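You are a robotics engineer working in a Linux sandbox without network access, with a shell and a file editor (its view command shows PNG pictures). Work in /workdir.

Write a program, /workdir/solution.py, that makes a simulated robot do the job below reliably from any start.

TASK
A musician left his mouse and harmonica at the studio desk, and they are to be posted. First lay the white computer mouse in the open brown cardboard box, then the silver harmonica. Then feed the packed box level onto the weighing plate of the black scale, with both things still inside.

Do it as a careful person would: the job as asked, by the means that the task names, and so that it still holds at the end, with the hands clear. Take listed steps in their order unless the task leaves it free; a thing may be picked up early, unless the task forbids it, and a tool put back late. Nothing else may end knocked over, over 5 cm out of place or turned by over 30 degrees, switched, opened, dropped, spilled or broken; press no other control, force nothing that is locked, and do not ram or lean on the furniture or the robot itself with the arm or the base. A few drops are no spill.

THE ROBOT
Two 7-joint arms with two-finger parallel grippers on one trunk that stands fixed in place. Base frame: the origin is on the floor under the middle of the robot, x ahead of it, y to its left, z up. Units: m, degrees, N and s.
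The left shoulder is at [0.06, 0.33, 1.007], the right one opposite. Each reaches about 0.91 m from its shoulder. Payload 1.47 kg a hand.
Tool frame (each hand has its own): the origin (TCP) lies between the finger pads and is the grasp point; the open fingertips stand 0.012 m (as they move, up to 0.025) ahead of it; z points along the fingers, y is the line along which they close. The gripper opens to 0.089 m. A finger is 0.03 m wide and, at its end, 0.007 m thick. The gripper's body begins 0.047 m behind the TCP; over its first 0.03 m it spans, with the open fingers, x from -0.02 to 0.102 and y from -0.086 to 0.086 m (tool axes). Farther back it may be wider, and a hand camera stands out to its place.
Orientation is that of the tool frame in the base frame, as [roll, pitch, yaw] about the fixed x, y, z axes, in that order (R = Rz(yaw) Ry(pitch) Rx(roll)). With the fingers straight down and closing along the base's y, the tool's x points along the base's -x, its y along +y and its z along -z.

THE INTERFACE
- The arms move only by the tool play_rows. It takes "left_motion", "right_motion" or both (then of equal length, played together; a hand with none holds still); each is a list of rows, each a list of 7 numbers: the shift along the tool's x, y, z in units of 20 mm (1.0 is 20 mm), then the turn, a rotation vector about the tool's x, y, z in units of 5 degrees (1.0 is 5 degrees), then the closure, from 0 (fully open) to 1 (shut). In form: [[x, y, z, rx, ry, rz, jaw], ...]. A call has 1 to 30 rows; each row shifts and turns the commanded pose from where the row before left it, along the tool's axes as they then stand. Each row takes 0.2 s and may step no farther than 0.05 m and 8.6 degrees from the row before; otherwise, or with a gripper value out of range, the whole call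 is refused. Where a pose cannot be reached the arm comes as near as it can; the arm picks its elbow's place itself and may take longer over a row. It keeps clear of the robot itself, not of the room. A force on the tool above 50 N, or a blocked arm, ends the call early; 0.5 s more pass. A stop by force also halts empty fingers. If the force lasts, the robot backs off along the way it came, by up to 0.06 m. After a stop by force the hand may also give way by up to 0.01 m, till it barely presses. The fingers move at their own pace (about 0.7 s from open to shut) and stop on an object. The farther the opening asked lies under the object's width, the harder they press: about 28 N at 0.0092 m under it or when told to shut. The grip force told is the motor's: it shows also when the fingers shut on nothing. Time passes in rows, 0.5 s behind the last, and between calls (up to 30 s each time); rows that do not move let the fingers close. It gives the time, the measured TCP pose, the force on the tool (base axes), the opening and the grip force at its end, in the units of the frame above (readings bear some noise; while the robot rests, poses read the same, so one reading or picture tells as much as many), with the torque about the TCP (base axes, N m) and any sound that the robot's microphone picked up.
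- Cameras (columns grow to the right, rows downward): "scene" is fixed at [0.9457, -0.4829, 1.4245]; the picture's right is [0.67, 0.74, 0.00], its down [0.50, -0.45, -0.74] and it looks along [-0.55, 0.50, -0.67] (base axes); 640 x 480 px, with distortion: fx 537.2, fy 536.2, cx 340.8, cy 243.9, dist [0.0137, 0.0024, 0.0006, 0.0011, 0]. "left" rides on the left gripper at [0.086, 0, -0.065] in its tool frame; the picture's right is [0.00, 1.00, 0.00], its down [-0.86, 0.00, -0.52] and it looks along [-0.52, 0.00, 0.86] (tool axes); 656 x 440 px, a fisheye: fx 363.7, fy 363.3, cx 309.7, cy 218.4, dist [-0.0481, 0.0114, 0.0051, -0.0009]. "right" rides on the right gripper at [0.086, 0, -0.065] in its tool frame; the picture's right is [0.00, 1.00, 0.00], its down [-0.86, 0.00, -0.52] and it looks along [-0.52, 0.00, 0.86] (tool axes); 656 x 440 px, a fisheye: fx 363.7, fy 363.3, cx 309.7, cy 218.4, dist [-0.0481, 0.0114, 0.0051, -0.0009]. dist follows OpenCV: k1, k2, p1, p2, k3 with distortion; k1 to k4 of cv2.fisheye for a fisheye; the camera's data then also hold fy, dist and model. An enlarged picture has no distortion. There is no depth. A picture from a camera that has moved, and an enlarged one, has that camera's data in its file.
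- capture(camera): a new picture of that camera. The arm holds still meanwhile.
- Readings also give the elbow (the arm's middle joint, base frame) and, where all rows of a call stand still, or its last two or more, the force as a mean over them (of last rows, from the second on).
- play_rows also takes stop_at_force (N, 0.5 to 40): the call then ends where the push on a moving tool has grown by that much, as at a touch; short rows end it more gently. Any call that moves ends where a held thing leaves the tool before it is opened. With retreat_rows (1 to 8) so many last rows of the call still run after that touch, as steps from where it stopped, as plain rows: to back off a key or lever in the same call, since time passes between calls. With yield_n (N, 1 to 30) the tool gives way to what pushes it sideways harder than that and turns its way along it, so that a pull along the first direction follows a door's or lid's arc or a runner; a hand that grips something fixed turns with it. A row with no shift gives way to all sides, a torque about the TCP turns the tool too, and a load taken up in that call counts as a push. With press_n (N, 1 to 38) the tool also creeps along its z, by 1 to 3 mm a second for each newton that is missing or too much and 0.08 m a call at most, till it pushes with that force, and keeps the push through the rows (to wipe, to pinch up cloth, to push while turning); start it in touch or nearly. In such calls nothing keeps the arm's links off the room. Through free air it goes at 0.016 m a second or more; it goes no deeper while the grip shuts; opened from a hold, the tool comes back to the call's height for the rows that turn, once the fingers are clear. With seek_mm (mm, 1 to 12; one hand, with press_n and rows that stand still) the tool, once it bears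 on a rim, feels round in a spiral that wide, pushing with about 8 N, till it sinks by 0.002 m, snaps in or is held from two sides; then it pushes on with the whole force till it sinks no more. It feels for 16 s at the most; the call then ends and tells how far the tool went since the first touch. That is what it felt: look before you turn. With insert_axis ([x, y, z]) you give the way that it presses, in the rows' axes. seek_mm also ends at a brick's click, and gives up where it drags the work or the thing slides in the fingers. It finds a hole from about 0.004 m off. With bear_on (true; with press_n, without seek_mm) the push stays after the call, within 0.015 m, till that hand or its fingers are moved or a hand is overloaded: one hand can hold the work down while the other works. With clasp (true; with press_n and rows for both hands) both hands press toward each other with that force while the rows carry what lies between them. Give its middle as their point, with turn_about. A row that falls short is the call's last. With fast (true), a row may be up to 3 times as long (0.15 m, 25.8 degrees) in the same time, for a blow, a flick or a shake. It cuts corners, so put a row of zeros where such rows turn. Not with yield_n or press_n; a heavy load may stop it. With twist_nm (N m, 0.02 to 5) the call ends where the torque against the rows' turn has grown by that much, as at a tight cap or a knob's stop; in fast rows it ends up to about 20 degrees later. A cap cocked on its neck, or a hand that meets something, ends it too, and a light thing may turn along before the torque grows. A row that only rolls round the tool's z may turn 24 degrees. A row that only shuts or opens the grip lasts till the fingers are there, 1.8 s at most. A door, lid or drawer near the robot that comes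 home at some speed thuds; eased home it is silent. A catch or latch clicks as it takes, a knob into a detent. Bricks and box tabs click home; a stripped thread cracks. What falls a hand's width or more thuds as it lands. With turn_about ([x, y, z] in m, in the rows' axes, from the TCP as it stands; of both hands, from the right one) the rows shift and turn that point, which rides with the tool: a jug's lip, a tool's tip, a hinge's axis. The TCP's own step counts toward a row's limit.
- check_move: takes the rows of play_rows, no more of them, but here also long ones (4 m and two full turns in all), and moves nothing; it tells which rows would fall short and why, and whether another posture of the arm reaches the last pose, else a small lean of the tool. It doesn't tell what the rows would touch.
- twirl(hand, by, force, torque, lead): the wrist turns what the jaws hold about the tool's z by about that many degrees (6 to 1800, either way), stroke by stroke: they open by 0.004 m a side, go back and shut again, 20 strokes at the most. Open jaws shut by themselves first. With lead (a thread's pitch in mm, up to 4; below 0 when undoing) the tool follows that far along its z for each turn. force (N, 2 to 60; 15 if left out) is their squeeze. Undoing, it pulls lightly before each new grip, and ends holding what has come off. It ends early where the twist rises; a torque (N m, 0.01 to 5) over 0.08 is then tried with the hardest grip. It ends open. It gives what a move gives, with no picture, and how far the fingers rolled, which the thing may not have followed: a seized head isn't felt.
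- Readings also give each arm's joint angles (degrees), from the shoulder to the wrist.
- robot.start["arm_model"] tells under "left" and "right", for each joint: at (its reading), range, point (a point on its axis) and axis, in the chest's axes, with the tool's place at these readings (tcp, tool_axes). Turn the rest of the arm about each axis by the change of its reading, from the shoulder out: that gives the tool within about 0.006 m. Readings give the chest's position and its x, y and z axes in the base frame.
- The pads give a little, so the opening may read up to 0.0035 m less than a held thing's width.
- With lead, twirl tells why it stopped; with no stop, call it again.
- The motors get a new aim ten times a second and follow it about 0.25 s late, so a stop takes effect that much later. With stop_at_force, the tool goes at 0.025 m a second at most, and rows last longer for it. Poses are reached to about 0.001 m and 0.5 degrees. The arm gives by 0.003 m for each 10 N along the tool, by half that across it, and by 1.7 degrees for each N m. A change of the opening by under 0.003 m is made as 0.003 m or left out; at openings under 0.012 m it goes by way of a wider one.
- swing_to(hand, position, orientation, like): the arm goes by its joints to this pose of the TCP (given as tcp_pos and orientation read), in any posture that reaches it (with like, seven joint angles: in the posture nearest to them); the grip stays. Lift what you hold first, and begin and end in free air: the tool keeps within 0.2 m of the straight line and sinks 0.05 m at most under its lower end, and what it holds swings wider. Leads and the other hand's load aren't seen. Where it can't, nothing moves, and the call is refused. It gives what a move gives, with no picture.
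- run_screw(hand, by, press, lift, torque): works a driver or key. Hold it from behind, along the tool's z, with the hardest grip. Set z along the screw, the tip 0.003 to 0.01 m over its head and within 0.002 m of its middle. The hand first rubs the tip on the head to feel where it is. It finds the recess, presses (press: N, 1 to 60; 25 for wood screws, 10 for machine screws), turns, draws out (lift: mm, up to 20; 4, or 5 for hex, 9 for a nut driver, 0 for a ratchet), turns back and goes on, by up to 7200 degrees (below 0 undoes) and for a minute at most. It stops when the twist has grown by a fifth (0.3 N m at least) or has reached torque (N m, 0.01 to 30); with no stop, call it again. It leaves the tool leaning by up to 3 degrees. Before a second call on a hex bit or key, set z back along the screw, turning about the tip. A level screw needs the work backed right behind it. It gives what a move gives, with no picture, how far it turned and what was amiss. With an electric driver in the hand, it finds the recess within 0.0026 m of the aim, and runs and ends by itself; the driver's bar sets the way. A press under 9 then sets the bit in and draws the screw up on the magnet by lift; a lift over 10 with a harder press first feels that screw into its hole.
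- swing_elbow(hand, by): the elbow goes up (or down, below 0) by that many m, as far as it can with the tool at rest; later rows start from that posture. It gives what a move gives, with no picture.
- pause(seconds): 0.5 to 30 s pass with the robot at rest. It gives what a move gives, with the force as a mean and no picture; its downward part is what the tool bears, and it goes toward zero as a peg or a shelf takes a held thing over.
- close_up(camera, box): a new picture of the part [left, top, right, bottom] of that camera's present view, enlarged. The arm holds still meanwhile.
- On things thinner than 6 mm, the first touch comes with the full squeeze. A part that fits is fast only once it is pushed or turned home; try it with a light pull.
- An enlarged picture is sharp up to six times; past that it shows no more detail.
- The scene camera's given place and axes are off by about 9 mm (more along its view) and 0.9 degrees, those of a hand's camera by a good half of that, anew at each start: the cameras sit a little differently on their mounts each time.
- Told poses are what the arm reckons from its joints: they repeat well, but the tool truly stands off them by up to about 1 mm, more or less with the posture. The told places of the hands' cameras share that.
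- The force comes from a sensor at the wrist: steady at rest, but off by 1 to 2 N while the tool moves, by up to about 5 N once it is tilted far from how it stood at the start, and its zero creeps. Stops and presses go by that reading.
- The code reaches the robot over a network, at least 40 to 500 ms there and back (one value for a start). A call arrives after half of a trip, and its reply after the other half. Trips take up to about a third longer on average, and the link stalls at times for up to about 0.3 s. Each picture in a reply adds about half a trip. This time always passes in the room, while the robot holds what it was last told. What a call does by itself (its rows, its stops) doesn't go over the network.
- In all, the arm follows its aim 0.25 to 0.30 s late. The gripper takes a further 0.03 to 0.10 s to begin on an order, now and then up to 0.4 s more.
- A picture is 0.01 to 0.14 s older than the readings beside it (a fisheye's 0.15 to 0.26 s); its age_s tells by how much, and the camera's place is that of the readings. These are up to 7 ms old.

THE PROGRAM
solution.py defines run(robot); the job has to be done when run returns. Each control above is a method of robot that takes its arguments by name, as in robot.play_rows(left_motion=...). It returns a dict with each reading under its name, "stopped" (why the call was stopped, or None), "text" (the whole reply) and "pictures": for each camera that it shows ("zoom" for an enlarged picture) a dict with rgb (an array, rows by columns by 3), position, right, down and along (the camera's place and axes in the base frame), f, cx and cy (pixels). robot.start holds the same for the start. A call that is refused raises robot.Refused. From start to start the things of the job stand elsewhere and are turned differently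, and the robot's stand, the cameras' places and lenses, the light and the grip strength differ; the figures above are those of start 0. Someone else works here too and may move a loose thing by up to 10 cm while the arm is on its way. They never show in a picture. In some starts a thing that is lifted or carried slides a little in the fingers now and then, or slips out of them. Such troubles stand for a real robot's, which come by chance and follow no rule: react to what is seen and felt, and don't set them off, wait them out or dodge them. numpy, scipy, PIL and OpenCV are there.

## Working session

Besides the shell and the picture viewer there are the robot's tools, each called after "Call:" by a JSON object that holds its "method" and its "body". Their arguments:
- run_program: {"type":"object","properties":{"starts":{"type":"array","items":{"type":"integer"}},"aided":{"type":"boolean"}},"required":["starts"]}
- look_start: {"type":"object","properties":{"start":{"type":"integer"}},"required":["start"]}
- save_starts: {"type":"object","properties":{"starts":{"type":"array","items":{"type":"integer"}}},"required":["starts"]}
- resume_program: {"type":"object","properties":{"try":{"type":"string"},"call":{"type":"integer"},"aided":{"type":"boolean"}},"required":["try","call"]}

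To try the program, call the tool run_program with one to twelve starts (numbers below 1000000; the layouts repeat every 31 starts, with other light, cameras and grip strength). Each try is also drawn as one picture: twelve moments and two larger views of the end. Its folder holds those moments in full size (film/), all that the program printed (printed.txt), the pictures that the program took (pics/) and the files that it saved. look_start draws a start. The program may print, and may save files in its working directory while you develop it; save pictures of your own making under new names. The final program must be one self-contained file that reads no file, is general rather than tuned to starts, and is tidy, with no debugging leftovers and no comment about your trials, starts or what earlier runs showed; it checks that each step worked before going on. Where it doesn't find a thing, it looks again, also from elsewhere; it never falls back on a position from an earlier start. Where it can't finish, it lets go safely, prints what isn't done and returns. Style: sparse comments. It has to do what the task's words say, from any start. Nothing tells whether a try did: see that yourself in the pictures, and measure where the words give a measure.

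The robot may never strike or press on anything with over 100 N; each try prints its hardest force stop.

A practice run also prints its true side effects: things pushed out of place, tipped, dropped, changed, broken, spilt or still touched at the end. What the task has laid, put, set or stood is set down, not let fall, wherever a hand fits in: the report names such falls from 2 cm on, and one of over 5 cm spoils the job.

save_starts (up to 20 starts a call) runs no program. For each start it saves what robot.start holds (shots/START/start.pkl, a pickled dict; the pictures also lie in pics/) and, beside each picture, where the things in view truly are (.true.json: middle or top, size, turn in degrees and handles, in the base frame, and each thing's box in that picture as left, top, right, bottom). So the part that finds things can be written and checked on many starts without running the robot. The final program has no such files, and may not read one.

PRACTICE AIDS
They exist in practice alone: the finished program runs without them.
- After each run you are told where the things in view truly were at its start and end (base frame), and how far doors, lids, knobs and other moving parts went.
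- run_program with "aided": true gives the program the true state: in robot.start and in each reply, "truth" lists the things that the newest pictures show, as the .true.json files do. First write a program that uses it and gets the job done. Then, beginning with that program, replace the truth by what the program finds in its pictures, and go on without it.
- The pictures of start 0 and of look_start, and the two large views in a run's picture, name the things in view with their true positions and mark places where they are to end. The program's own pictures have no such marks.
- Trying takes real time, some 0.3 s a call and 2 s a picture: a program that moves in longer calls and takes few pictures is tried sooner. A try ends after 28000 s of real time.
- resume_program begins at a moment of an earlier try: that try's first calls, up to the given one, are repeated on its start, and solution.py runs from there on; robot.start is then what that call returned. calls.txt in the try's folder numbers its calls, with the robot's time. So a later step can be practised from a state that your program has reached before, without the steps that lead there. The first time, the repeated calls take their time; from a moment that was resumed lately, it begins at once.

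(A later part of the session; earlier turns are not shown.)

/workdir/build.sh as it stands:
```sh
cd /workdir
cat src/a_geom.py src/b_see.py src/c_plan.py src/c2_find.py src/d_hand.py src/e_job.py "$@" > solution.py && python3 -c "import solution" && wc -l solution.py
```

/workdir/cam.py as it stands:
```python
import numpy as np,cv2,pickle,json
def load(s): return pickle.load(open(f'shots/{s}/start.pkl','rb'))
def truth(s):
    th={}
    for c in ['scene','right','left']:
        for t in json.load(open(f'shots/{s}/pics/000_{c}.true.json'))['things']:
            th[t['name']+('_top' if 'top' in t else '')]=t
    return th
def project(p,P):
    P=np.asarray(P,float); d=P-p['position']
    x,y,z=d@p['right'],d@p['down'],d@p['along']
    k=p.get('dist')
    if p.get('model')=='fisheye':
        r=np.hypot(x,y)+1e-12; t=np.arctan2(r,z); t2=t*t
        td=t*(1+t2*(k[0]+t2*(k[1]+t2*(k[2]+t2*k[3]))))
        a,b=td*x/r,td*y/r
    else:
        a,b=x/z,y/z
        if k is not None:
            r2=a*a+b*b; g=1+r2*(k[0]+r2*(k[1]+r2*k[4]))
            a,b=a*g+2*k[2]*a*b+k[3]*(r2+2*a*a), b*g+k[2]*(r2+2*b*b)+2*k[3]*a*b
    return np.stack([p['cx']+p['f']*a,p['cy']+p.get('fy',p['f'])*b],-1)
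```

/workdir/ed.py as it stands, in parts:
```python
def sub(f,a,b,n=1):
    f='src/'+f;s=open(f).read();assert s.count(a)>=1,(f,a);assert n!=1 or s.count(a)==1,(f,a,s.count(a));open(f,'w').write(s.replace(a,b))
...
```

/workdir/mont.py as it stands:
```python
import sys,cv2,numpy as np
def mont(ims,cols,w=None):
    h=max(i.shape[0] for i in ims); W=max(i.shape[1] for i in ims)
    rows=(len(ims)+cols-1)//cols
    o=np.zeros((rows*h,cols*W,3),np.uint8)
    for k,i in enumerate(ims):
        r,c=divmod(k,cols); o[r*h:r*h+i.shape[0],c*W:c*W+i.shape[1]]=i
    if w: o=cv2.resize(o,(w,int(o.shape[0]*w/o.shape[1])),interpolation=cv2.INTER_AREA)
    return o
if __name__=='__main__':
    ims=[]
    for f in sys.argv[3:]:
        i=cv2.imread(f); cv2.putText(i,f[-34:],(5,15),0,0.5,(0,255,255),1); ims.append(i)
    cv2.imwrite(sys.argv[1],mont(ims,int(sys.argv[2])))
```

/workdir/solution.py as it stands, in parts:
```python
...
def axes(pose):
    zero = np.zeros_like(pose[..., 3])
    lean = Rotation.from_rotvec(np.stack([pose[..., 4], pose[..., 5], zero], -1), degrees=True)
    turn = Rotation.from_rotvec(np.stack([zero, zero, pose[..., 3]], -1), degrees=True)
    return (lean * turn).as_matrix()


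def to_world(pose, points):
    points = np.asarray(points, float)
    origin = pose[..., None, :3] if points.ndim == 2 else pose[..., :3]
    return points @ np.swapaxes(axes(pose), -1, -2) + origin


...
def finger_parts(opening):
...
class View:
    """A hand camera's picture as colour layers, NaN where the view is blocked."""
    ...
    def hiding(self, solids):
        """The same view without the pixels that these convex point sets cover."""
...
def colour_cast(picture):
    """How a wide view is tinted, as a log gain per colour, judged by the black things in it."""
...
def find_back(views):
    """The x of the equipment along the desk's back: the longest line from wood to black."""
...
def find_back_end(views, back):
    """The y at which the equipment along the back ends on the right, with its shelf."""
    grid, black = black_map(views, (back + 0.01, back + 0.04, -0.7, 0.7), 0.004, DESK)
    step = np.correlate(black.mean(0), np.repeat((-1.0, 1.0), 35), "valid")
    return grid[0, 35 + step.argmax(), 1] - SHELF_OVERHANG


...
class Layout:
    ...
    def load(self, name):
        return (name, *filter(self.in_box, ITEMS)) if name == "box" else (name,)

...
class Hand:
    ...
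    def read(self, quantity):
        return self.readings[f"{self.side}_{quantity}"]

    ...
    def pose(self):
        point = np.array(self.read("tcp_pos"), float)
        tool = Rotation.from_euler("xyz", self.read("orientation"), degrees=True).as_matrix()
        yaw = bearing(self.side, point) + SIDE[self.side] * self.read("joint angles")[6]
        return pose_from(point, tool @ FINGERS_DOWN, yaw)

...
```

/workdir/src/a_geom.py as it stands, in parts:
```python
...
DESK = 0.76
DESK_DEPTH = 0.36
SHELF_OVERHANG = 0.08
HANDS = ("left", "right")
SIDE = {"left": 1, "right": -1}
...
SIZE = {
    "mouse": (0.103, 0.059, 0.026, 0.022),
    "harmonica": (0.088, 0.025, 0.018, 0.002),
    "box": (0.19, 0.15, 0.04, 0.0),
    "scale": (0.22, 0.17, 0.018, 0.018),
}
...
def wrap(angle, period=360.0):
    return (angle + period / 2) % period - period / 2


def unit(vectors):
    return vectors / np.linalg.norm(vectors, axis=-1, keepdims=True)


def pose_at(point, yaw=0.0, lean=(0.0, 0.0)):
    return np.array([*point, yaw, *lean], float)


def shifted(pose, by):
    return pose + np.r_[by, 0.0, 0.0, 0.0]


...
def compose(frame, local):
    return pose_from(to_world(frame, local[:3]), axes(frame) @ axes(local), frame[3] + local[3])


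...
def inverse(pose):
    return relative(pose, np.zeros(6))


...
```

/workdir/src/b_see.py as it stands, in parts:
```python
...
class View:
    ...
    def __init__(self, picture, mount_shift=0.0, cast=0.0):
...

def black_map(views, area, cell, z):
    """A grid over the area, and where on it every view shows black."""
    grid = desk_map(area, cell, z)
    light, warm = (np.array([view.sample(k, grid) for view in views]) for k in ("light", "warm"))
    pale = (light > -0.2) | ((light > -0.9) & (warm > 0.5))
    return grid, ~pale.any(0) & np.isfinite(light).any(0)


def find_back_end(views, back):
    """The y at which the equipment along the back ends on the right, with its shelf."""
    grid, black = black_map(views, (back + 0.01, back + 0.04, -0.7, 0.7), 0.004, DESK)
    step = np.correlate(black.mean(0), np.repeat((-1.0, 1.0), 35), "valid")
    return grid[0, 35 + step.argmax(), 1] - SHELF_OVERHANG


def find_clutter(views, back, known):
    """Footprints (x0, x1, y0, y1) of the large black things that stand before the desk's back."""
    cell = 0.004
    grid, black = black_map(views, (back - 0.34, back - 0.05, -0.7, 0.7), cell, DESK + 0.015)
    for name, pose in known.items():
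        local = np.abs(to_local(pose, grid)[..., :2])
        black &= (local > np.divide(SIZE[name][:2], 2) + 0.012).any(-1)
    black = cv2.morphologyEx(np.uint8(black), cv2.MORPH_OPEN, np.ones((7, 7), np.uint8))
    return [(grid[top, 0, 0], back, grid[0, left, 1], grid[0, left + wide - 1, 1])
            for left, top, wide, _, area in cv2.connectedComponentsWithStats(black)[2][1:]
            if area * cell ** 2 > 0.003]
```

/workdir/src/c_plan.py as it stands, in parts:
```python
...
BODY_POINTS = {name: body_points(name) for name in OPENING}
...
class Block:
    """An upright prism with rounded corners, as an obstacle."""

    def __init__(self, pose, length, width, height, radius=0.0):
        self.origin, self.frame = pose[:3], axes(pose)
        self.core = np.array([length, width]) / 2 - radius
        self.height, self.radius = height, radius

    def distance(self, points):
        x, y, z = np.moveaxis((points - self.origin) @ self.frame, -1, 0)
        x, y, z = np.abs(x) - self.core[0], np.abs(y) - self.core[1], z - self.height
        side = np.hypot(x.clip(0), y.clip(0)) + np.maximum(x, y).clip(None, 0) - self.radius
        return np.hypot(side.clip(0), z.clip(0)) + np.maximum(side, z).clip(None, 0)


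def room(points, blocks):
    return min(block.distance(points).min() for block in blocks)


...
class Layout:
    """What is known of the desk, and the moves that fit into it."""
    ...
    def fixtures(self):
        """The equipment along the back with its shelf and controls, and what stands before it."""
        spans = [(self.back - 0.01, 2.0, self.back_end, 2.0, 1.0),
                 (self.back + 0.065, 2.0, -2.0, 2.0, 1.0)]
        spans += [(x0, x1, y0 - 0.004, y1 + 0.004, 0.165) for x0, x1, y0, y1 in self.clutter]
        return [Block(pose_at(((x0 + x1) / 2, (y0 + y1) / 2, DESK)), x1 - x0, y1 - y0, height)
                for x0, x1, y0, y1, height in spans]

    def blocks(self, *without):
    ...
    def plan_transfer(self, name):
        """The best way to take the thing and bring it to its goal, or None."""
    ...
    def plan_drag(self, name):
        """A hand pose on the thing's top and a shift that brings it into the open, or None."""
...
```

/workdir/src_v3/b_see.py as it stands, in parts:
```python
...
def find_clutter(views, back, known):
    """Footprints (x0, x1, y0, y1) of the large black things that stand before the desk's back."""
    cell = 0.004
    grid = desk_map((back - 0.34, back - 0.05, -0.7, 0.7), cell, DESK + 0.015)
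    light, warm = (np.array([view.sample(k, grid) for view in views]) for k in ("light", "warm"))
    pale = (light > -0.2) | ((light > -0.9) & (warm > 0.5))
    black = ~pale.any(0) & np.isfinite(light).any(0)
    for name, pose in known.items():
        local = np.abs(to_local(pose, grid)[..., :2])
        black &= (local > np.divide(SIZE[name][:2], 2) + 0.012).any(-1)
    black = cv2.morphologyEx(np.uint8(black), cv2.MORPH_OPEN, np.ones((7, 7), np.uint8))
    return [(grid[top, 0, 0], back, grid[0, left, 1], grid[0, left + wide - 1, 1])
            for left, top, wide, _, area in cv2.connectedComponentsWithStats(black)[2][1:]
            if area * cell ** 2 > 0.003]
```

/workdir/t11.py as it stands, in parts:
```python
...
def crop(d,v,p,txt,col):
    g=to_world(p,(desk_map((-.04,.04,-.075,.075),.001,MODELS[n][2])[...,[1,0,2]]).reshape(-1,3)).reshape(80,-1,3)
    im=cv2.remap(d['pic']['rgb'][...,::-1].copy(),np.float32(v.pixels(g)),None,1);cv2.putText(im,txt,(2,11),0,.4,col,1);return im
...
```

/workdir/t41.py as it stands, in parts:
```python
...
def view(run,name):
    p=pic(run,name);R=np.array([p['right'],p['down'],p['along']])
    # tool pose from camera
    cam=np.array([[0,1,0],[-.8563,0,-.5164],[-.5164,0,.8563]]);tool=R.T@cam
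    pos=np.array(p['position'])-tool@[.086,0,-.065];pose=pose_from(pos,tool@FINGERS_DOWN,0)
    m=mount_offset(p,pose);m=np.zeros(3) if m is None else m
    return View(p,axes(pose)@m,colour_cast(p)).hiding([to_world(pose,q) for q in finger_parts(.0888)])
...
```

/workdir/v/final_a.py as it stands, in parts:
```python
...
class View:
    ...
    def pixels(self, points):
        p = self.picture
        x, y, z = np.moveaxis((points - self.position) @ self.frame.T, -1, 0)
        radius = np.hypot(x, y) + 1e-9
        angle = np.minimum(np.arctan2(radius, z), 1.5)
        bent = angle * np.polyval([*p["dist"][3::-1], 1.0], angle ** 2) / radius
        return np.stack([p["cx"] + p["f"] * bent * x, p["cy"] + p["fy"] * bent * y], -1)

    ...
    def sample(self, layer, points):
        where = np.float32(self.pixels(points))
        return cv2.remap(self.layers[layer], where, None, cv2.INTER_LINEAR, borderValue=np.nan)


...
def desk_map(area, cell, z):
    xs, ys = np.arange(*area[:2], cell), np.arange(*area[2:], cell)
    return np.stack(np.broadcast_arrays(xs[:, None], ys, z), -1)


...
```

View /workdir/runs/019_start108/film/11_209s.png

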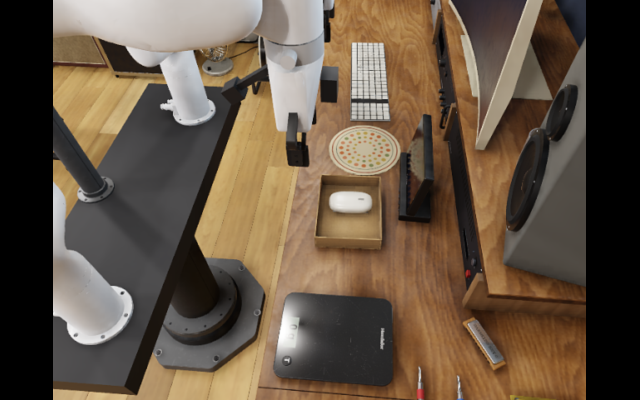

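```bash
cd /workdir && python3 - <<'E'
from PIL import Image
r='runs/019_start108/pics/'
ims=[Image.open(r+n+'.png').convert('RGB') for n in ('063_right','052_right','056_right','065_left')]
W=Image.new('RGB',(1312,880))
for i,m in enumerate(ims): W.paste(m,((i%2)*656,(i//2)*440))
W.save('v/a.png')
E
for n in 052_right 056_right; do cat runs/019_start108/pics/$n.json | head -c 200; echo; done; python3 - <<'E'
import json,glob
import cam
T=cam.truth(15)
for k,v in T.items(): print(k,{a:b for a,b in v.items() if a in('centre','size','yaw','foot_top_z')})
E
```

```text
{"position": [0.7679, -0.3562, 0.9627], "right": [-0.8978, -0.4404, -0.0001], "down": [-0.4156, 0.8472, 0.3312], "along": [-0.1458, 0.2974, -0.9435], "f": 363.7, "cx": 309.7, "cy": 218.4, "fy": 363.3,
{"position": [0.7682, -0.3549, 0.8732], "right": [-0.8847, -0.4661, -0.0049], "down": [-0.4422, 0.8358, 0.3255], "along": [-0.1476, 0.29, -0.9456], "f": 363.7, "cx": 309.7, "cy": 218.4, "fy": 363.3, "
computer mouse {'centre': [0.565, 0.175, 0.776], 'size': [0.059, 0.103, 0.026], 'yaw': -78.0, 'foot_top_z': [0.763, 0.789]}
mailing box_top {'size': [0.18, 0.14], 'yaw': 91.0}
harmonica {'centre': [0.755, -0.325, 0.769], 'size': [0.088, 0.025, 0.018], 'yaw': -62.0, 'foot_top_z': [0.76, 0.778]}
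mailing box {'centre': [0.558, -0.045, 0.78], 'size': [0.19, 0.15, 0.04], 'yaw': 91.0, 'foot_top_z': [0.76, 0.8]}
kitchen scale pan_top {'size': [0.146, 0.14], 'yaw': -90.0}
kitchen scale {'centre': [0.55, -0.35, 0.769], 'size': [0.17, 0.22, 0.018], 'yaw': -90.0, 'foot_top_z': [0.76, 0.778]}
kitchen scale tare button {'centre': [0.464, -0.405, 0.779]}
first red patch lead plug {'centre': [0.71, -0.423, 0.766], 'size': [0.012, 0.012, 0.062], 'yaw': -1.0, 'foot_top_z': [0.76, 0.773]}
computer power button {'centre': [0.814, -0.206, 0.844]}
first blue patch lead plug {'centre': [0.78, -0.433, 0.766], 'size': [0.012, 0.012, 0.062], 'yaw': -1.0, 'foot_top_z': [0.76, 0.773]}
computer record button {'centre': [0.814, -0.206, 0.797]}
round mouse pad {'centre': [0.587, 0.185, 0.761], 'size': [0.198, 0.198, 0.003], 'yaw': -90.0, 'foot_top_z': [0.76, 0.763]}
red patch lead {'centre': [0.73, -0.59, 0.764]}
small video monitor {'centre': [0.717, 0.052, 0.838], 'size': [0.215, 0.075, 0.157], 'yaw': -92.0, 'foot_top_z': [0.76, 0.917]}
```

View /workdir/v/a.png

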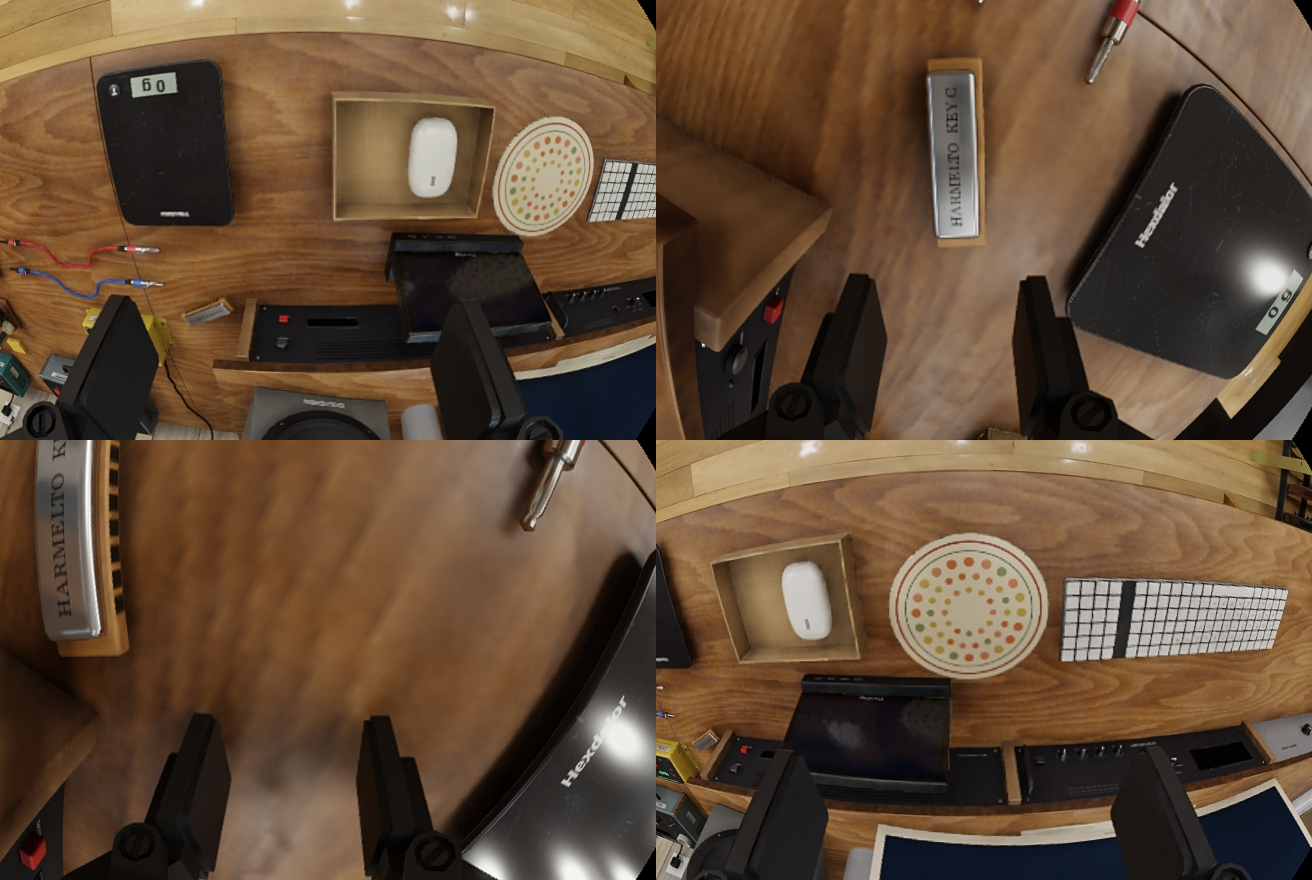

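```bash
cd /workdir && cat > t42.py <<'E'
from t41 import *
run='019_start108'
def ray(v,px):
    p=v.picture;K=np.array([[p['f'],0,p['cx']],[0,p['fy'],p['cy']],[0,0,1.]])
    u=cv2.fisheye.undistortPoints(np.array([[px]],float),K,np.array(p['dist'][:4],float))[0,0]
    return v.position,unit(np.r_[u,1]@v.frame)
def onz(v,px,z):
    o,d=ray(v,px);return o+d*(z-o[2])/d[2]
def onx(v,px,x):
    o,d=ray(v,px);return o+d*(x-o[0])/d[0]
def tri(*obs):
    A=np.zeros((3,3));b=np.zeros(3)
    for v,px in obs:
        o,d=ray(v,px);M=np.eye(3)-np.outer(d,d);A+=M;b+=M@o
    X=np.linalg.solve(A,b);return X.round(4),[round(float(np.linalg.norm(np.cross(X-ray(v,px)[0],ray(v,px)[1]))),4) for v,px in obs]
if __name__=='__main__':
    from PIL import ImageDraw
    W=Image.new('RGB',(1400,1000))
    for i,(n,box) in enumerate((('063_right',(170,285,310,440))),) if 0 else enumerate([('063_right',(170,290,310,440)),('065_left',(10,270,150,420)),('052_right',(0,100,280,440))]):
        m=Image.open(f'runs/{run}/pics/{n}.png').convert('RGB').crop(box);k=5 if i<2 else 2
        if i==2: continue
        m=m.resize((m.width*k,m.height*k),Image.LANCZOS);d=ImageDraw.Draw(m)
        for x in range(box[0]//10*10+10,box[2],20): d.text(((x-box[0])*k,0),str(x),fill='yellow');d.line([((x-box[0]+.5)*k,10),((x-box[0]+.5)*k,20)],fill='yellow')
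        for y in range(box[1]//10*10+10,box[3],20): d.text((0,(y-box[1])*k),str(y),fill='yellow');d.line([(20,(y-box[1]+.5)*k),(30,(y-box[1]+.5)*k)],fill='yellow')
        W.paste(m,(i*700,0))
    W.crop((0,0,1400,750)).save('v/a.png')
E
python3 t42.py
```

```text
(no output)
```

View /workdir/v/a.png

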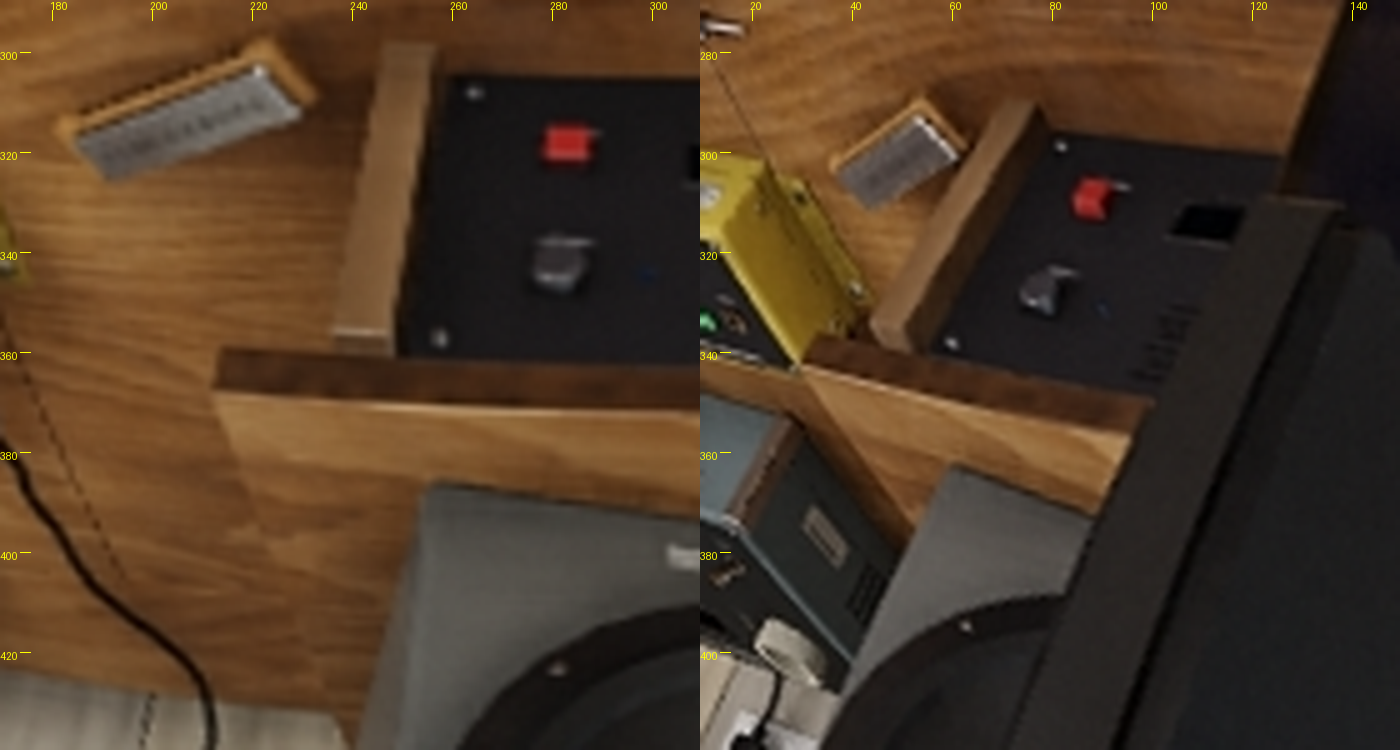

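```bash
cd /workdir && python3 - <<'E'
from t42 import *
R,Lf,H,G=[view(run,n) for n in ('063_right','065_left','052_right','056_right')]
print('cheek bottom right',tri((R,(246,298)),(Lf,(70.5,289.3))),onz(R,(246,298),.76),onz(H,(830-656,210),.76),onz(G,(96,713-440),.76))
print('cheek bottom left',tri((R,(256,298.5)),(Lf,(76.5,289.6))),onz(R,(256,298.5),.76))
print('cheek top right',tri((R,(235.7,355)),(Lf,(43.3,333))))
print('black corner',tri((R,(258,304)),(Lf,(78.5,295.6))),onz(R,(258,304),.76))
print('shelf bottom corner',tri((R,(213,359)),(Lf,(31,336))))
print('shelf top corner',tri((R,(211.5,366.5)),(Lf,(28.5,342))))
print('speaker corner',tri((R,(255,386)),(Lf,(59.5,362))))
print('harm corner',tri((R,(221,302.5)),(Lf,(53,292.5))))
print('yellow',tri((R,(171,342)),(Lf,(42,333))),onz(R,(171,342),.76),onz(R,(165,316),.76),onz(Lf,(43,331),.76),onz(Lf,(29,304),.76))
E
```

```text
cheek bottom right (array([ 0.8036, -0.2733,  0.7672]), [0.0027, 0.0027]) [ 0.80678159 -0.27470955  0.76      ] [ 0.81442802 -0.2602611   0.76      ] [ 0.81708649 -0.25809912  0.76      ]
cheek bottom left (array([ 0.8029, -0.2569,  0.7676]), [0.0021, 0.0021]) [ 0.80729244 -0.25817178  0.76      ]
cheek top right (array([ 0.8045, -0.2732,  0.8841]), [0.0027, 0.0027])
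black corner (array([ 0.8128, -0.2541,  0.7717]), [0.0032, 0.0032]) [ 0.81992388 -0.25606583  0.76      ]
shelf bottom corner (array([ 0.8109, -0.3062,  0.8909]), [0.004, 0.004])
shelf top corner (array([ 0.8136, -0.3067,  0.903 ]), [0.0043, 0.0043])
speaker corner (array([ 0.8518, -0.2492,  0.9055]), [0.003, 0.003])
harm corner (array([ 0.8027, -0.3122,  0.7819]), [0.0036, 0.0036])
yellow (array([ 0.9467, -0.4431,  0.7696]), [0.0118, 0.0118]) [ 0.93983034 -0.44424871  0.76      ] [ 0.86334907 -0.43492869  0.76      ] [ 0.97034194 -0.46110528  0.76      ] [ 0.87931152 -0.45279047  0.76      ]
```

```bash
cd /workdir && cat t29.py | head -30; echo ----; cat t27.py | head -30; echo ---; cat sets.py | head -40; ls runs | wc -l; ls runs | cut -d_ -f1 | sort | uniq -c | tr '\n' ' '
```

```text
exec(open('data.py').read())
ims=[]
for r in ('013_start4','010_start49','015_start52'):
    ds=[]
    for f in sorted(glob.glob('runs/%s/look*.pkl'%r)):
        d=pickle.load(open(f,'rb'))
        if d['tags'][0]=='look_from': d['pic']['rgb']=cv2.imdecode(d['pic'].pop('png'),1);ds.append(d)
        if len(ds)==2: break
    sc=[d['truth']['kitchen scale']['centre'] for d in ds if 'kitchen scale' in d['truth']][0];back=sc[0]+.268
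    for d in ds:
        v=view(d);g=desk_map((back-.1,back+.2,sc[1]-.25,sc[1]+1.05),0.002,DESK)
        im=cv2.remap(d['pic']['rgb'],np.float32(v.pixels(g)),None,1)[...,::-1].copy()
        im[~np.isfinite(v.sample('light',g))]=(255,0,255)
        im[50,::4]=(0,255,0);im[75,::4]=(0,255,0);im[::4,125]=(0,255,255);im[::4,165]=(0,255,255)
        ims.append(im[::-1,::-1].copy())
cv2.imwrite('v/a.png',mont(ims,2))
----
exec(open('t3.py').read().split("if __name__=='__main__':\n  print")[0])
for s in range(31):
    L=lay(s);sc=L.things['scale'];h=L.things['harmonica'];b=L.things['box'];m=L.things['mouse']
    print(s,'sc %.2f %.2f'%tuple(sc[:2]),'h %.3f %.3f %4.0f'%(h[0]-L.back,h[1]-sc[1],h[3]),'b %.3f %.3f %4.0f'%(b[0]-L.back,b[1]-sc[1],b[3]),'m %.3f %.3f %4.0f'%(m[0]-L.back,m[1]-sc[1],m[3]))
---
exec(open('data.py').read());exec(open('src/c2_find.py').read())
def load(r,k):
    d=pickle.load(open('%s/look%03d.pkl'%(r,k),'rb'));d['pic']['rgb']=cv2.imdecode(d['pic'].pop('png'),1);return d
def sets():
    out=[]
    for r in sorted(glob.glob('runs/01[345]_*')):
        for l in open(r+'/moves.txt'):
            if l.startswith('# SET'):
                _,_,name,n,back,p=l.split(None,5);n=int(n);out.append((r,name,list(range(n,n+6)),float(back),np.array(eval(p))))
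    for s,name,ks in ((37,'mouse',range(12,18)),(38,'mouse',range(12,18)),(39,'mouse',(12,13)),(40,'mouse',(12,13)),(33,'harmonica',(25,26)),(35,'harmonica',(21,22))):
        r='runs/012_start%d'%s;out.append((r,name,list(ks),load(r,9)['truth']['kitchen scale']['centre'][0]+.268,None))
    return out
if __name__=='__main__':
    for r,name,ks,back,p in sets():
        T=load(r,ks[-1])['truth'];t=T[NM[name][0]];b=tp(T,'box')
        print(r[5:],name,ks[0],t['centre'],t['yaw'],t['tilt'],np.round(to_local(b,np.array(t['centre']))[:2],3))
118
      1 003       1 004       1 005       2 006      10 007       2 008       4 009      12 010       8 012      12 013       8 014      10 015      12 016      12 017      11 018      12 019 
```

```bash
cd /workdir && cat data.py | head -30; cat > t43.py <<'E'
import glob,pickle
from solution import *
def surveys():
    for r in sorted(glob.glob('runs/01[0-8]_*')):
        ds=[];casts={'left':[],'right':[]};k=0
        for f in sorted(glob.glob(r+'/look*.pkl')):
            d=pickle.load(open(f,'rb'))
            if d['tags'][0]!='look_from': ds=[];continue
            d['pic']['rgb']=cv2.imdecode(d['pic'].pop('png'),1);ds.append(d)
            if len(ds)==2:
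                k+=1
                if k in(1,2) and 'kitchen scale' in d['truth']: yield r,k,list(ds)
            if k>=2: break
def view(d):
    v=View(d['pic'],axes(d['pose'])@d.get('mount',np.zeros(3)),colour_cast(d['pic']))
    return v.hiding([to_world(d['pose'],p) for p in finger_parts(d['width'])])
if __name__=='__main__':
    E=[]
    for r,k,ds in surveys():
        V=[view(d) for d in ds];sc=ds[-1]['truth']['kitchen scale']['centre']
        back,_=find_back(V);e=find_back_end(V,back)+.08
        E.append((back-sc[0],e-sc[1]))
    E=np.array(E);print(len(E));print(np.percentile(E,[0,2,10,50,90,98,100],axis=0).round(3).T)
E
python3 t43.py
```

```text
import pickle,glob,time,sys
exec(open('t1.py').read().split("if __name__")[0]+open('src/c_plan.py').read())
from mont import mont
def looks(run):
    out=[]
    for f in sorted(glob.glob(run+'/look*.pkl')):
        d=pickle.load(open(f,'rb'));d['pic']['rgb']=cv2.imdecode(d['pic'].pop('png'),1);d['f']=f;out.append(d)
    import os
    if os.path.exists(run+'/mounts.pkl'): M=pickle.load(open(run+'/mounts.pkl','rb'))
    else:
        M={}
        for h in HANDS:
            ds=[d for d in out if d['side']==h and d['width']>.087][:4];p=dict(ds[0]['pic']);p['rgb']=np.max([x['pic']['rgb'] for x in ds],0)
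            M[h]=mount_offset(p,ds[0]['pose'])
        pickle.dump(M,open(run+'/mounts.pkl','wb'))
    for d in out: d['mount']=M[d['side']]
    return out
def view(d,mount=None):
    m=d['mount'] if mount is None else mount
    return View(d['pic'],0. if m is None else axes(d['pose'])@m).hiding([to_world(d['pose'],p) for p in finger_parts(d['width'])])
def draw(d,v,poses,col=(0,255,0),im=None):
    im=d['pic']['rgb'][...,::-1].copy() if im is None else im
    for n,p in poses.items():
        L,W,H,R=SIZE[n]
        for q in v.pixels(to_world(p,outline(L,W,R,40,MODELS[n][2])[0])): cv2.circle(im,tuple(np.int32(np.rint(q))),1,col,-1)
    return im
RUNS=sorted(glob.glob('runs/00[67]_*'))
170
[[0.256 0.258 0.264 0.268 0.272 0.274 0.278]
 [0.09  0.094 0.098 0.104 0.116 0.125 0.152]]
```

```bash
cd /workdir && cat > t44.py <<'E'
from t43 import *
from mont import mont
def est(views,back):
    grid = desk_map((DESK+.015, DESK+.1, -0.7, 0.7), 0.002, back)[..., ::-1]
    light, warm = (np.array([view.sample(k, grid) for view in views]) for k in ("light", "warm"))
    wood=(light>-0.9)&(warm>0.5);black=~wood.any(0)&np.isfinite(light).any(0)
    step=np.correlate(black.mean(0),np.repeat((-1.,1.),70),'valid')
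    return grid[0,70+step.argmax(),1]
if __name__=='__main__':
    E=[];ims=[];D=[]
    for r,k,ds in surveys():
        V=[view(d) for d in ds];sc=ds[-1]['truth']['kitchen scale']['centre']
        back,_=find_back(V);e=find_back_end(V,back)+.08;e2=est(V,back)
        E.append((e-sc[1],e2-sc[1]))
        if abs(e-sc[1]-.104)>.016 or abs(e2-sc[1]-.104)>.012:
            print(r,k,np.round(E[-1],3))
            for v in V:
                g=desk_map((DESK-.03,DESK+.16,sc[1]-.05,sc[1]+.3),0.001,back)[...,::-1]
                im=cv2.remap(v.picture['rgb'],np.float32(v.pixels(g)),None,1)[...,::-1].copy();im[::4,152]=(0,255,0)
                ims.append(im[::-1,::-1].copy())
    E=np.array(E);print(len(E));print(np.percentile(E,[0,2,10,50,90,98,100],axis=0).round(3).T)
    cv2.imwrite('v/a.png',mont(ims[:24],4))
E
python3 t44.py
```

```text
runs/010_start49 1 [0.12 0.1 ]
runs/013_start4 1 [0.12  0.102]
runs/013_start4 2 [0.124 0.1  ]
runs/015_start52 1 [0.12  0.106]
runs/015_start52 2 [0.12  0.106]
runs/016_start64 2 [0.126 0.104]
runs/016_start65 1 [0.124 0.102]
runs/016_start65 2 [0.12  0.102]
runs/017_start81 2 [0.122 0.098]
runs/017_start84 2 [0.124 0.102]
runs/018_start85 2 [0.13  0.104]
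runs/018_start89 1 [0.152 0.1  ]
runs/018_start89 2 [0.152 0.1  ]
170
[[0.09  0.094 0.098 0.104 0.116 0.125 0.152]
 [0.098 0.098 0.1   0.102 0.106 0.108 0.112]]
```

View /workdir/v/a.png

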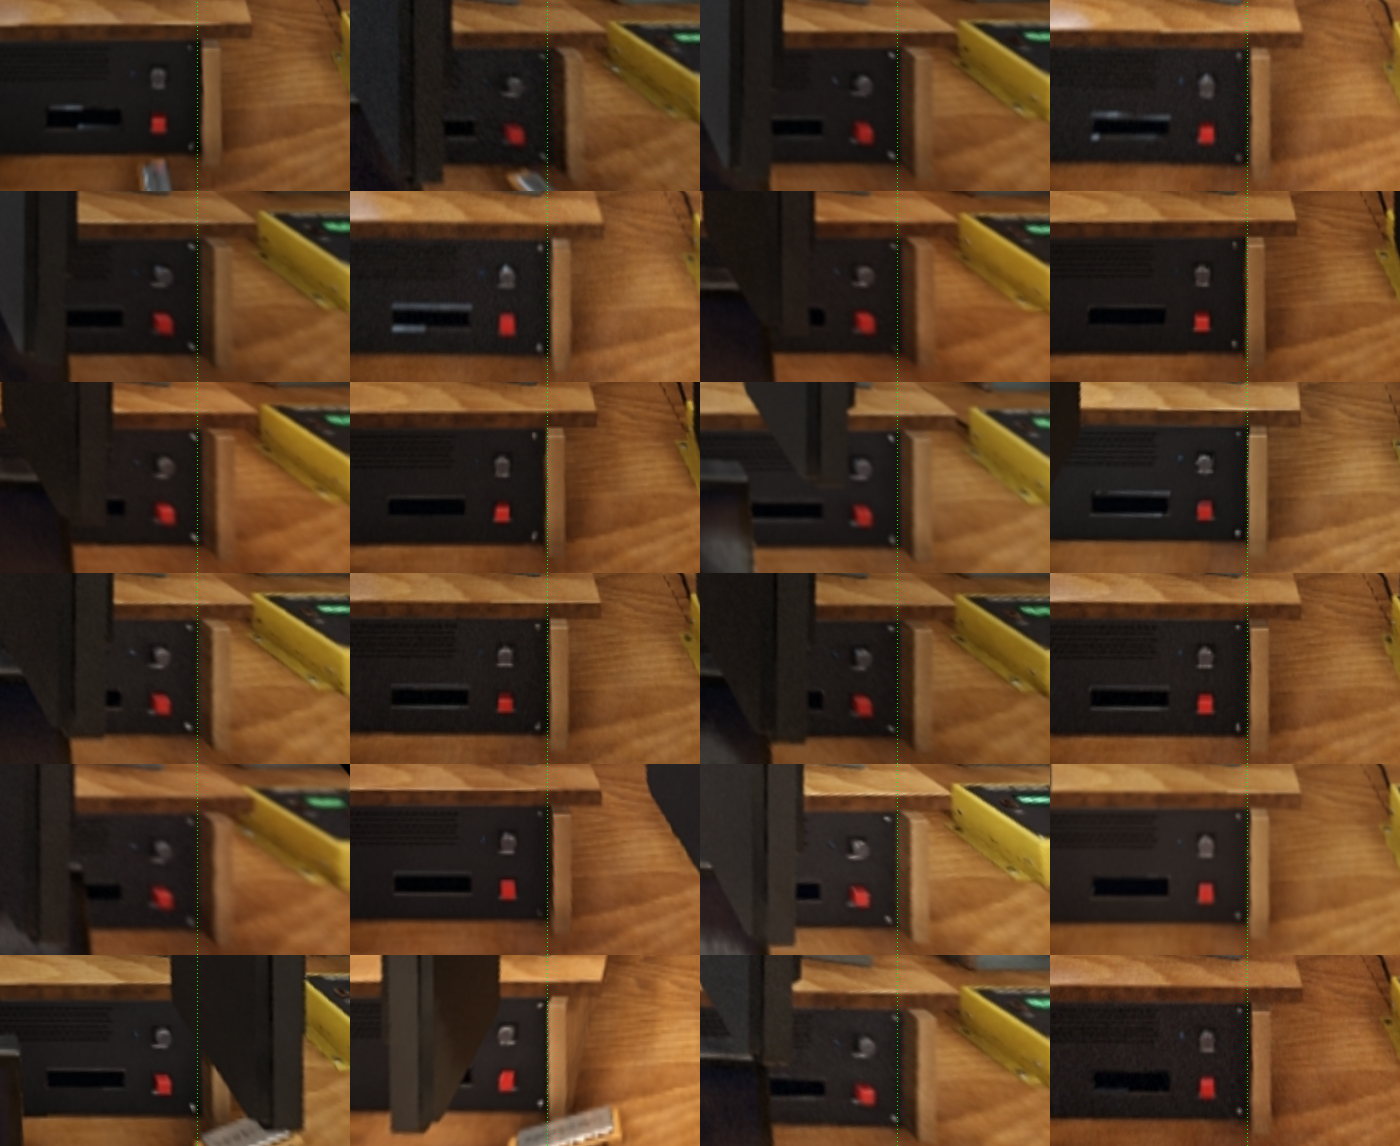

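```bash
cd /workdir && cp -r src src_v4 && python3 - <<'E'
exec(open('ed.py').read())
sub('src/a_geom.py','''SHELF_OVERHANG = 0.08
''','')
sub('src/b_see.py','''def black_map(views, area, cell, z):
    """A grid over the area, and where on it every view shows black."""
    grid = desk_map(area, cell, z)
    light, warm = (np.array([view.sample(k, grid) for view in views]) for k in ("light", "warm"))
    pale = (light > -0.2) | ((light > -0.9) & (warm > 0.5))
    return grid, ~pale.any(0) & np.isfinite(light).any(0)


def find_back_end(views, back):
    """The y at which the equipment along the back ends on the right, with its shelf."""
    grid, black = black_map(views, (back + 0.01, back + 0.04, -0.7, 0.7), 0.004, DESK)
    step = np.correlate(black.mean(0), np.repeat((-1.0, 1.0), 35), "valid")
    return grid[0, 35 + step.argmax(), 1] - SHELF_OVERHANG
''','''def black_map(views, grid):
    """Where on the grid every view shows black."""
    light, warm = (np.array([view.sample(k, grid) for view in views]) for k in ("light", "warm"))
    pale = (light > -0.2) | ((light > -0.9) & (warm > 0.5))
    return ~pale.any(0) & np.isfinite(light).any(0)


def find_back_end(views, back):
    """The y at which the black front of the equipment along the back ends on the right."""
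    front = desk_map((DESK + 0.015, DESK + 0.1, -0.7, 0.7), 0.002, back)[..., ::-1]
    step = np.correlate(black_map(views, front).mean(0), np.repeat((-1.0, 1.0), 70), "valid")
    return front[0, 70 + step.argmax(), 1]
''')
sub('src/b_see.py','''    grid, black = black_map(views, (back - 0.34, back - 0.05, -0.7, 0.7), cell, DESK + 0.015)
''','''    grid = desk_map((back - 0.34, back - 0.05, -0.7, 0.7), cell, DESK + 0.015)
    black = black_map(views, grid)
''')
sub('src/c_plan.py','''    def __init__(self, pose, length, width, height, radius=0.0):
        self.origin, self.frame = pose[:3], axes(pose)
        self.core = np.array([length, width]) / 2 - radius
        self.height, self.radius = height, radius
''','''    def __init__(self, pose, length, width, height, radius=0.0, floor=-1.0):
        self.origin, self.frame = pose[:3], axes(pose)
        self.core = np.array([length, width]) / 2 - radius
        self.floor, self.height, self.radius = floor, height, radius
''')
sub('src/c_plan.py','''        x, y, z = np.abs(x) - self.core[0], np.abs(y) - self.core[1], z - self.height
''','''        x, y = np.abs(x) - self.core[0], np.abs(y) - self.core[1]
        z = np.maximum(z - self.height, self.floor - z)
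''')
sub('src/c_plan.py','''        """The equipment along the back with its shelf and controls, and what stands before it."""
        spans = [(self.back - 0.01, 2.0, self.back_end, 2.0, 1.0),
                 (self.back + 0.065, 2.0, -2.0, 2.0, 1.0)]
        spans += [(x0, x1, y0 - 0.004, y1 + 0.004, 0.165) for x0, x1, y0, y1 in self.clutter]
        return [Block(pose_at(((x0 + x1) / 2, (y0 + y1) / 2, DESK)), x1 - x0, y1 - y0, height)
                for x0, x1, y0, y1, height in spans]
''','''        back, end = self.back, self.back_end
        rack = (back - 0.01, 2.0, end - 0.03, 2.0, -1.0, 1.0)
        shelf = (back - 0.006, 2.0, end - 0.06, 2.0, 0.115, 0.145)
        gear_beside = (back + 0.04, 2.0, -2.0, end - 0.18, -1.0, 1.0)
        clutter = [(x0, x1, y0 - 0.004, y1 + 0.004, -1.0, 0.165) for x0, x1, y0, y1 in self.clutter]
        return [Block(pose_at(((x0 + x1) / 2, (y0 + y1) / 2, DESK)), x1 - x0, y1 - y0, top, 0, low)
                for x0, x1, y0, y1, low, top in (rack, shelf, gear_beside, *clutter)]
''')
E
sh build.sh; cat > t45.py <<'E'
import sys,time,cam
from solution import *
NM={'mouse':('computer mouse',90),'harmonica':('harmonica',0),'box':('mailing box',0),'scale':('kitchen scale',90)}
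def tp(T,n):
    t=T[NM[n][0]];return pose_at((*t['centre'][:2],t['foot_top_z'][0]),t['yaw']+NM[n][1])
def lay(s):
    T=cam.truth(s);L=Layout();L.things={n:tp(T,n) for n in NM};sc=L.things['scale']
    L.back=sc[0]+.268;L.back_end=sc[1]+.102;L.clutter=[(sc[0]+.167-.046,L.back,sc[1]+.402-.11,sc[1]+.402+.11)]
    return L
def true(L):
    sc=L.things['scale'];b=sc[0]+.268;e=sc[1]+.102
    def B(x0,x1,y0,y1,lo,hi): return Block(pose_at(((x0+x1)/2,(y0+y1)/2,DESK)),x1-x0,y1-y0,hi,0,lo)
    return [B(b,2,e,2,-1,.125),B(b-.006,2,e-.021,e,-1,.122),B(b,2,e-.052,2,.122,.138),Block(sc,*SIZE['scale']),Block(L.things['box'],*SIZE['box']),B(sc[0]+.167-.04,sc[0]+.167+.04,sc[1]+.402-.108,sc[1]+.402+.108,-1,.157),
              Block(pose_at((sc[0]+.16,sc[1]-.173,DESK)),.012,.26,.012),Block(pose_at((sc[0]+.23,sc[1]-.183,DESK)),.012,.26,.012),Block(pose_at((sc[0]+.36,sc[1]-.13,DESK)),.1,.09,.05)]
def cases(n):
    rng=np.random.default_rng(2)
    for s in range(31):
        for k in range(n):
            L=lay(s);a=rng.uniform(0,6.283);r=rng.uniform(.05,.1);e=rng.normal(0,1,2)*[.003,.003]
            h=shifted(L.things['harmonica'],(r*np.cos(a),r*np.sin(a),0))
            if room(to_world(h,BODY_POINTS['harmonica']),true(L))<0.003: continue
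            L.things['harmonica']=h;L.back+=e[0];L.back_end+=e[1]
            yield s,k,L
def go(L):
    P=L.plan_transfer('mouse');L.things['mouse']=compose(P.end,inverse(P.hold.grip))
    n='harmonica'
    for k in range(3):
        if L.plan_transfer(n): return 'ok'+'D'*k
        d=L.plan_drag(n)
        if not d: return 'FAIL'
        L.things[n]=shifted(L.things[n],d[2])
    return 'FAIL3'
if __name__=='__main__':
    par=int(sys.argv[1]);C=Counter();t=time.time()
    for i,(s,k,L) in enumerate(cases(int(sys.argv[2]))):
        h=L.things['harmonica'].copy()
        if i%2!=par or h[0]-L.back<-.06: continue
        r=go(L);C[r]+=1
        if r[0]=='F': print(s,k,r,'h %.3f %.3f %4.0f'%(h[0]-L.back,h[1]-L.back_end,wrap(h[3],180)),'abs %.3f %.3f'%tuple(h[:2]))
    print(C,time.time()-t)
E
python3 t41.py | tail -2; (OMP_NUM_THREADS=1 python3 t45.py 0 60 > o0.txt & OMP_NUM_THREADS=1 python3 t45.py 1 60 > o1.txt; wait); cat o0.txt o1.txt
```

```text
1411 solution.py
0.8220000000000004 -0.3399999999999996 [(np.float64(0.6740000000000006), np.float64(0.8220000000000004), np.float64(-0.05999999999999939), np.float64(0.1600000000000008))]
-0.022190404410045383 0 None NoneTraceback (most recent call last):
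  File "<stdin>", line 2, in <module>
  File "<string>", line 2, in sub
FileNotFoundError: [Errno 2] No such file or directory: 'src/src/a_geom.py'
Traceback (most recent call last):
  File "/workdir/t45.py", line 35, in <module>
    for i,(s,k,L) in enumerate(cases(int(sys.argv[2]))):
                     ~~~~~~~~~^^^^^^^^^^^^^^^^^^^^^^^^^
  File "/workdir/t45.py", line 21, in cases
    if room(to_world(h,BODY_POINTS['harmonica']),true(L))<0.003: continue
                                                 ~~~~^^^
  File "/workdir/t45.py", line 13, in true
    return [B(b,2,e,2,-1,.125),B(b-.006,2,e-.021,e,-1,.122),B(b,2,e-.052,2,.122,.138),Block(sc,*SIZE['scale']),Block(L.things['box'],*SIZE['box']),B(sc[0]+.167-.04,sc[0]+.167+.04,sc[1]+.402-.108,sc[1]+.402+.108,-1,.157),
            ~^^^^^^^^^^^^^^^^^
  File "/workdir/t45.py", line 12, in B
    def B(x0,x1,y0,y1,lo,hi): return Block(pose_at(((x0+x1)/2,(y0+y1)/2,DESK)),x1-x0,y1-y0,hi,0,lo)
                                     ~~~~~^^^^^^^^^^^^^^^^^^^^^^^^^^^^^^^^^^^^^^^^^^^^^^^^^^^^^^^^^
TypeError: Block.__init__() takes from 5 to 6 positional arguments but 7 were given
Traceback (most recent call last):
  File "/workdir/t45.py", line 35, in <module>
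    for i,(s,k,L) in enumerate(cases(int(sys.argv[2]))):
                     ~~~~~~~~~^^^^^^^^^^^^^^^^^^^^^^^^^
  File "/workdir/t45.py", line 21, in cases
    if room(to_world(h,BODY_POINTS['harmonica']),true(L))<0.003: continue
                                                 ~~~~^^^
  File "/workdir/t45.py", line 13, in true
    return [B(b,2,e,2,-1,.125),B(b-.006,2,e-.021,e,-1,.122),B(b,2,e-.052,2,.122,.138),Block(sc,*SIZE['scale']),Block(L.things['box'],*SIZE['box']),B(sc[0]+.167-.04,sc[0]+.167+.04,sc[1]+.402-.108,sc[1]+.402+.108,-1,.157),
            ~^^^^^^^^^^^^^^^^^
  File "/workdir/t45.py", line 12, in B
    def B(x0,x1,y0,y1,lo,hi): return Block(pose_at(((x0+x1)/2,(y0+y1)/2,DESK)),x1-x0,y1-y0,hi,0,lo)
                                     ~~~~~^^^^^^^^^^^^^^^^^^^^^^^^^^^^^^^^^^^^^^^^^^^^^^^^^^^^^^^^^
TypeError: Block.__init__() takes from 5 to 6 positional arguments but 7 were given
```

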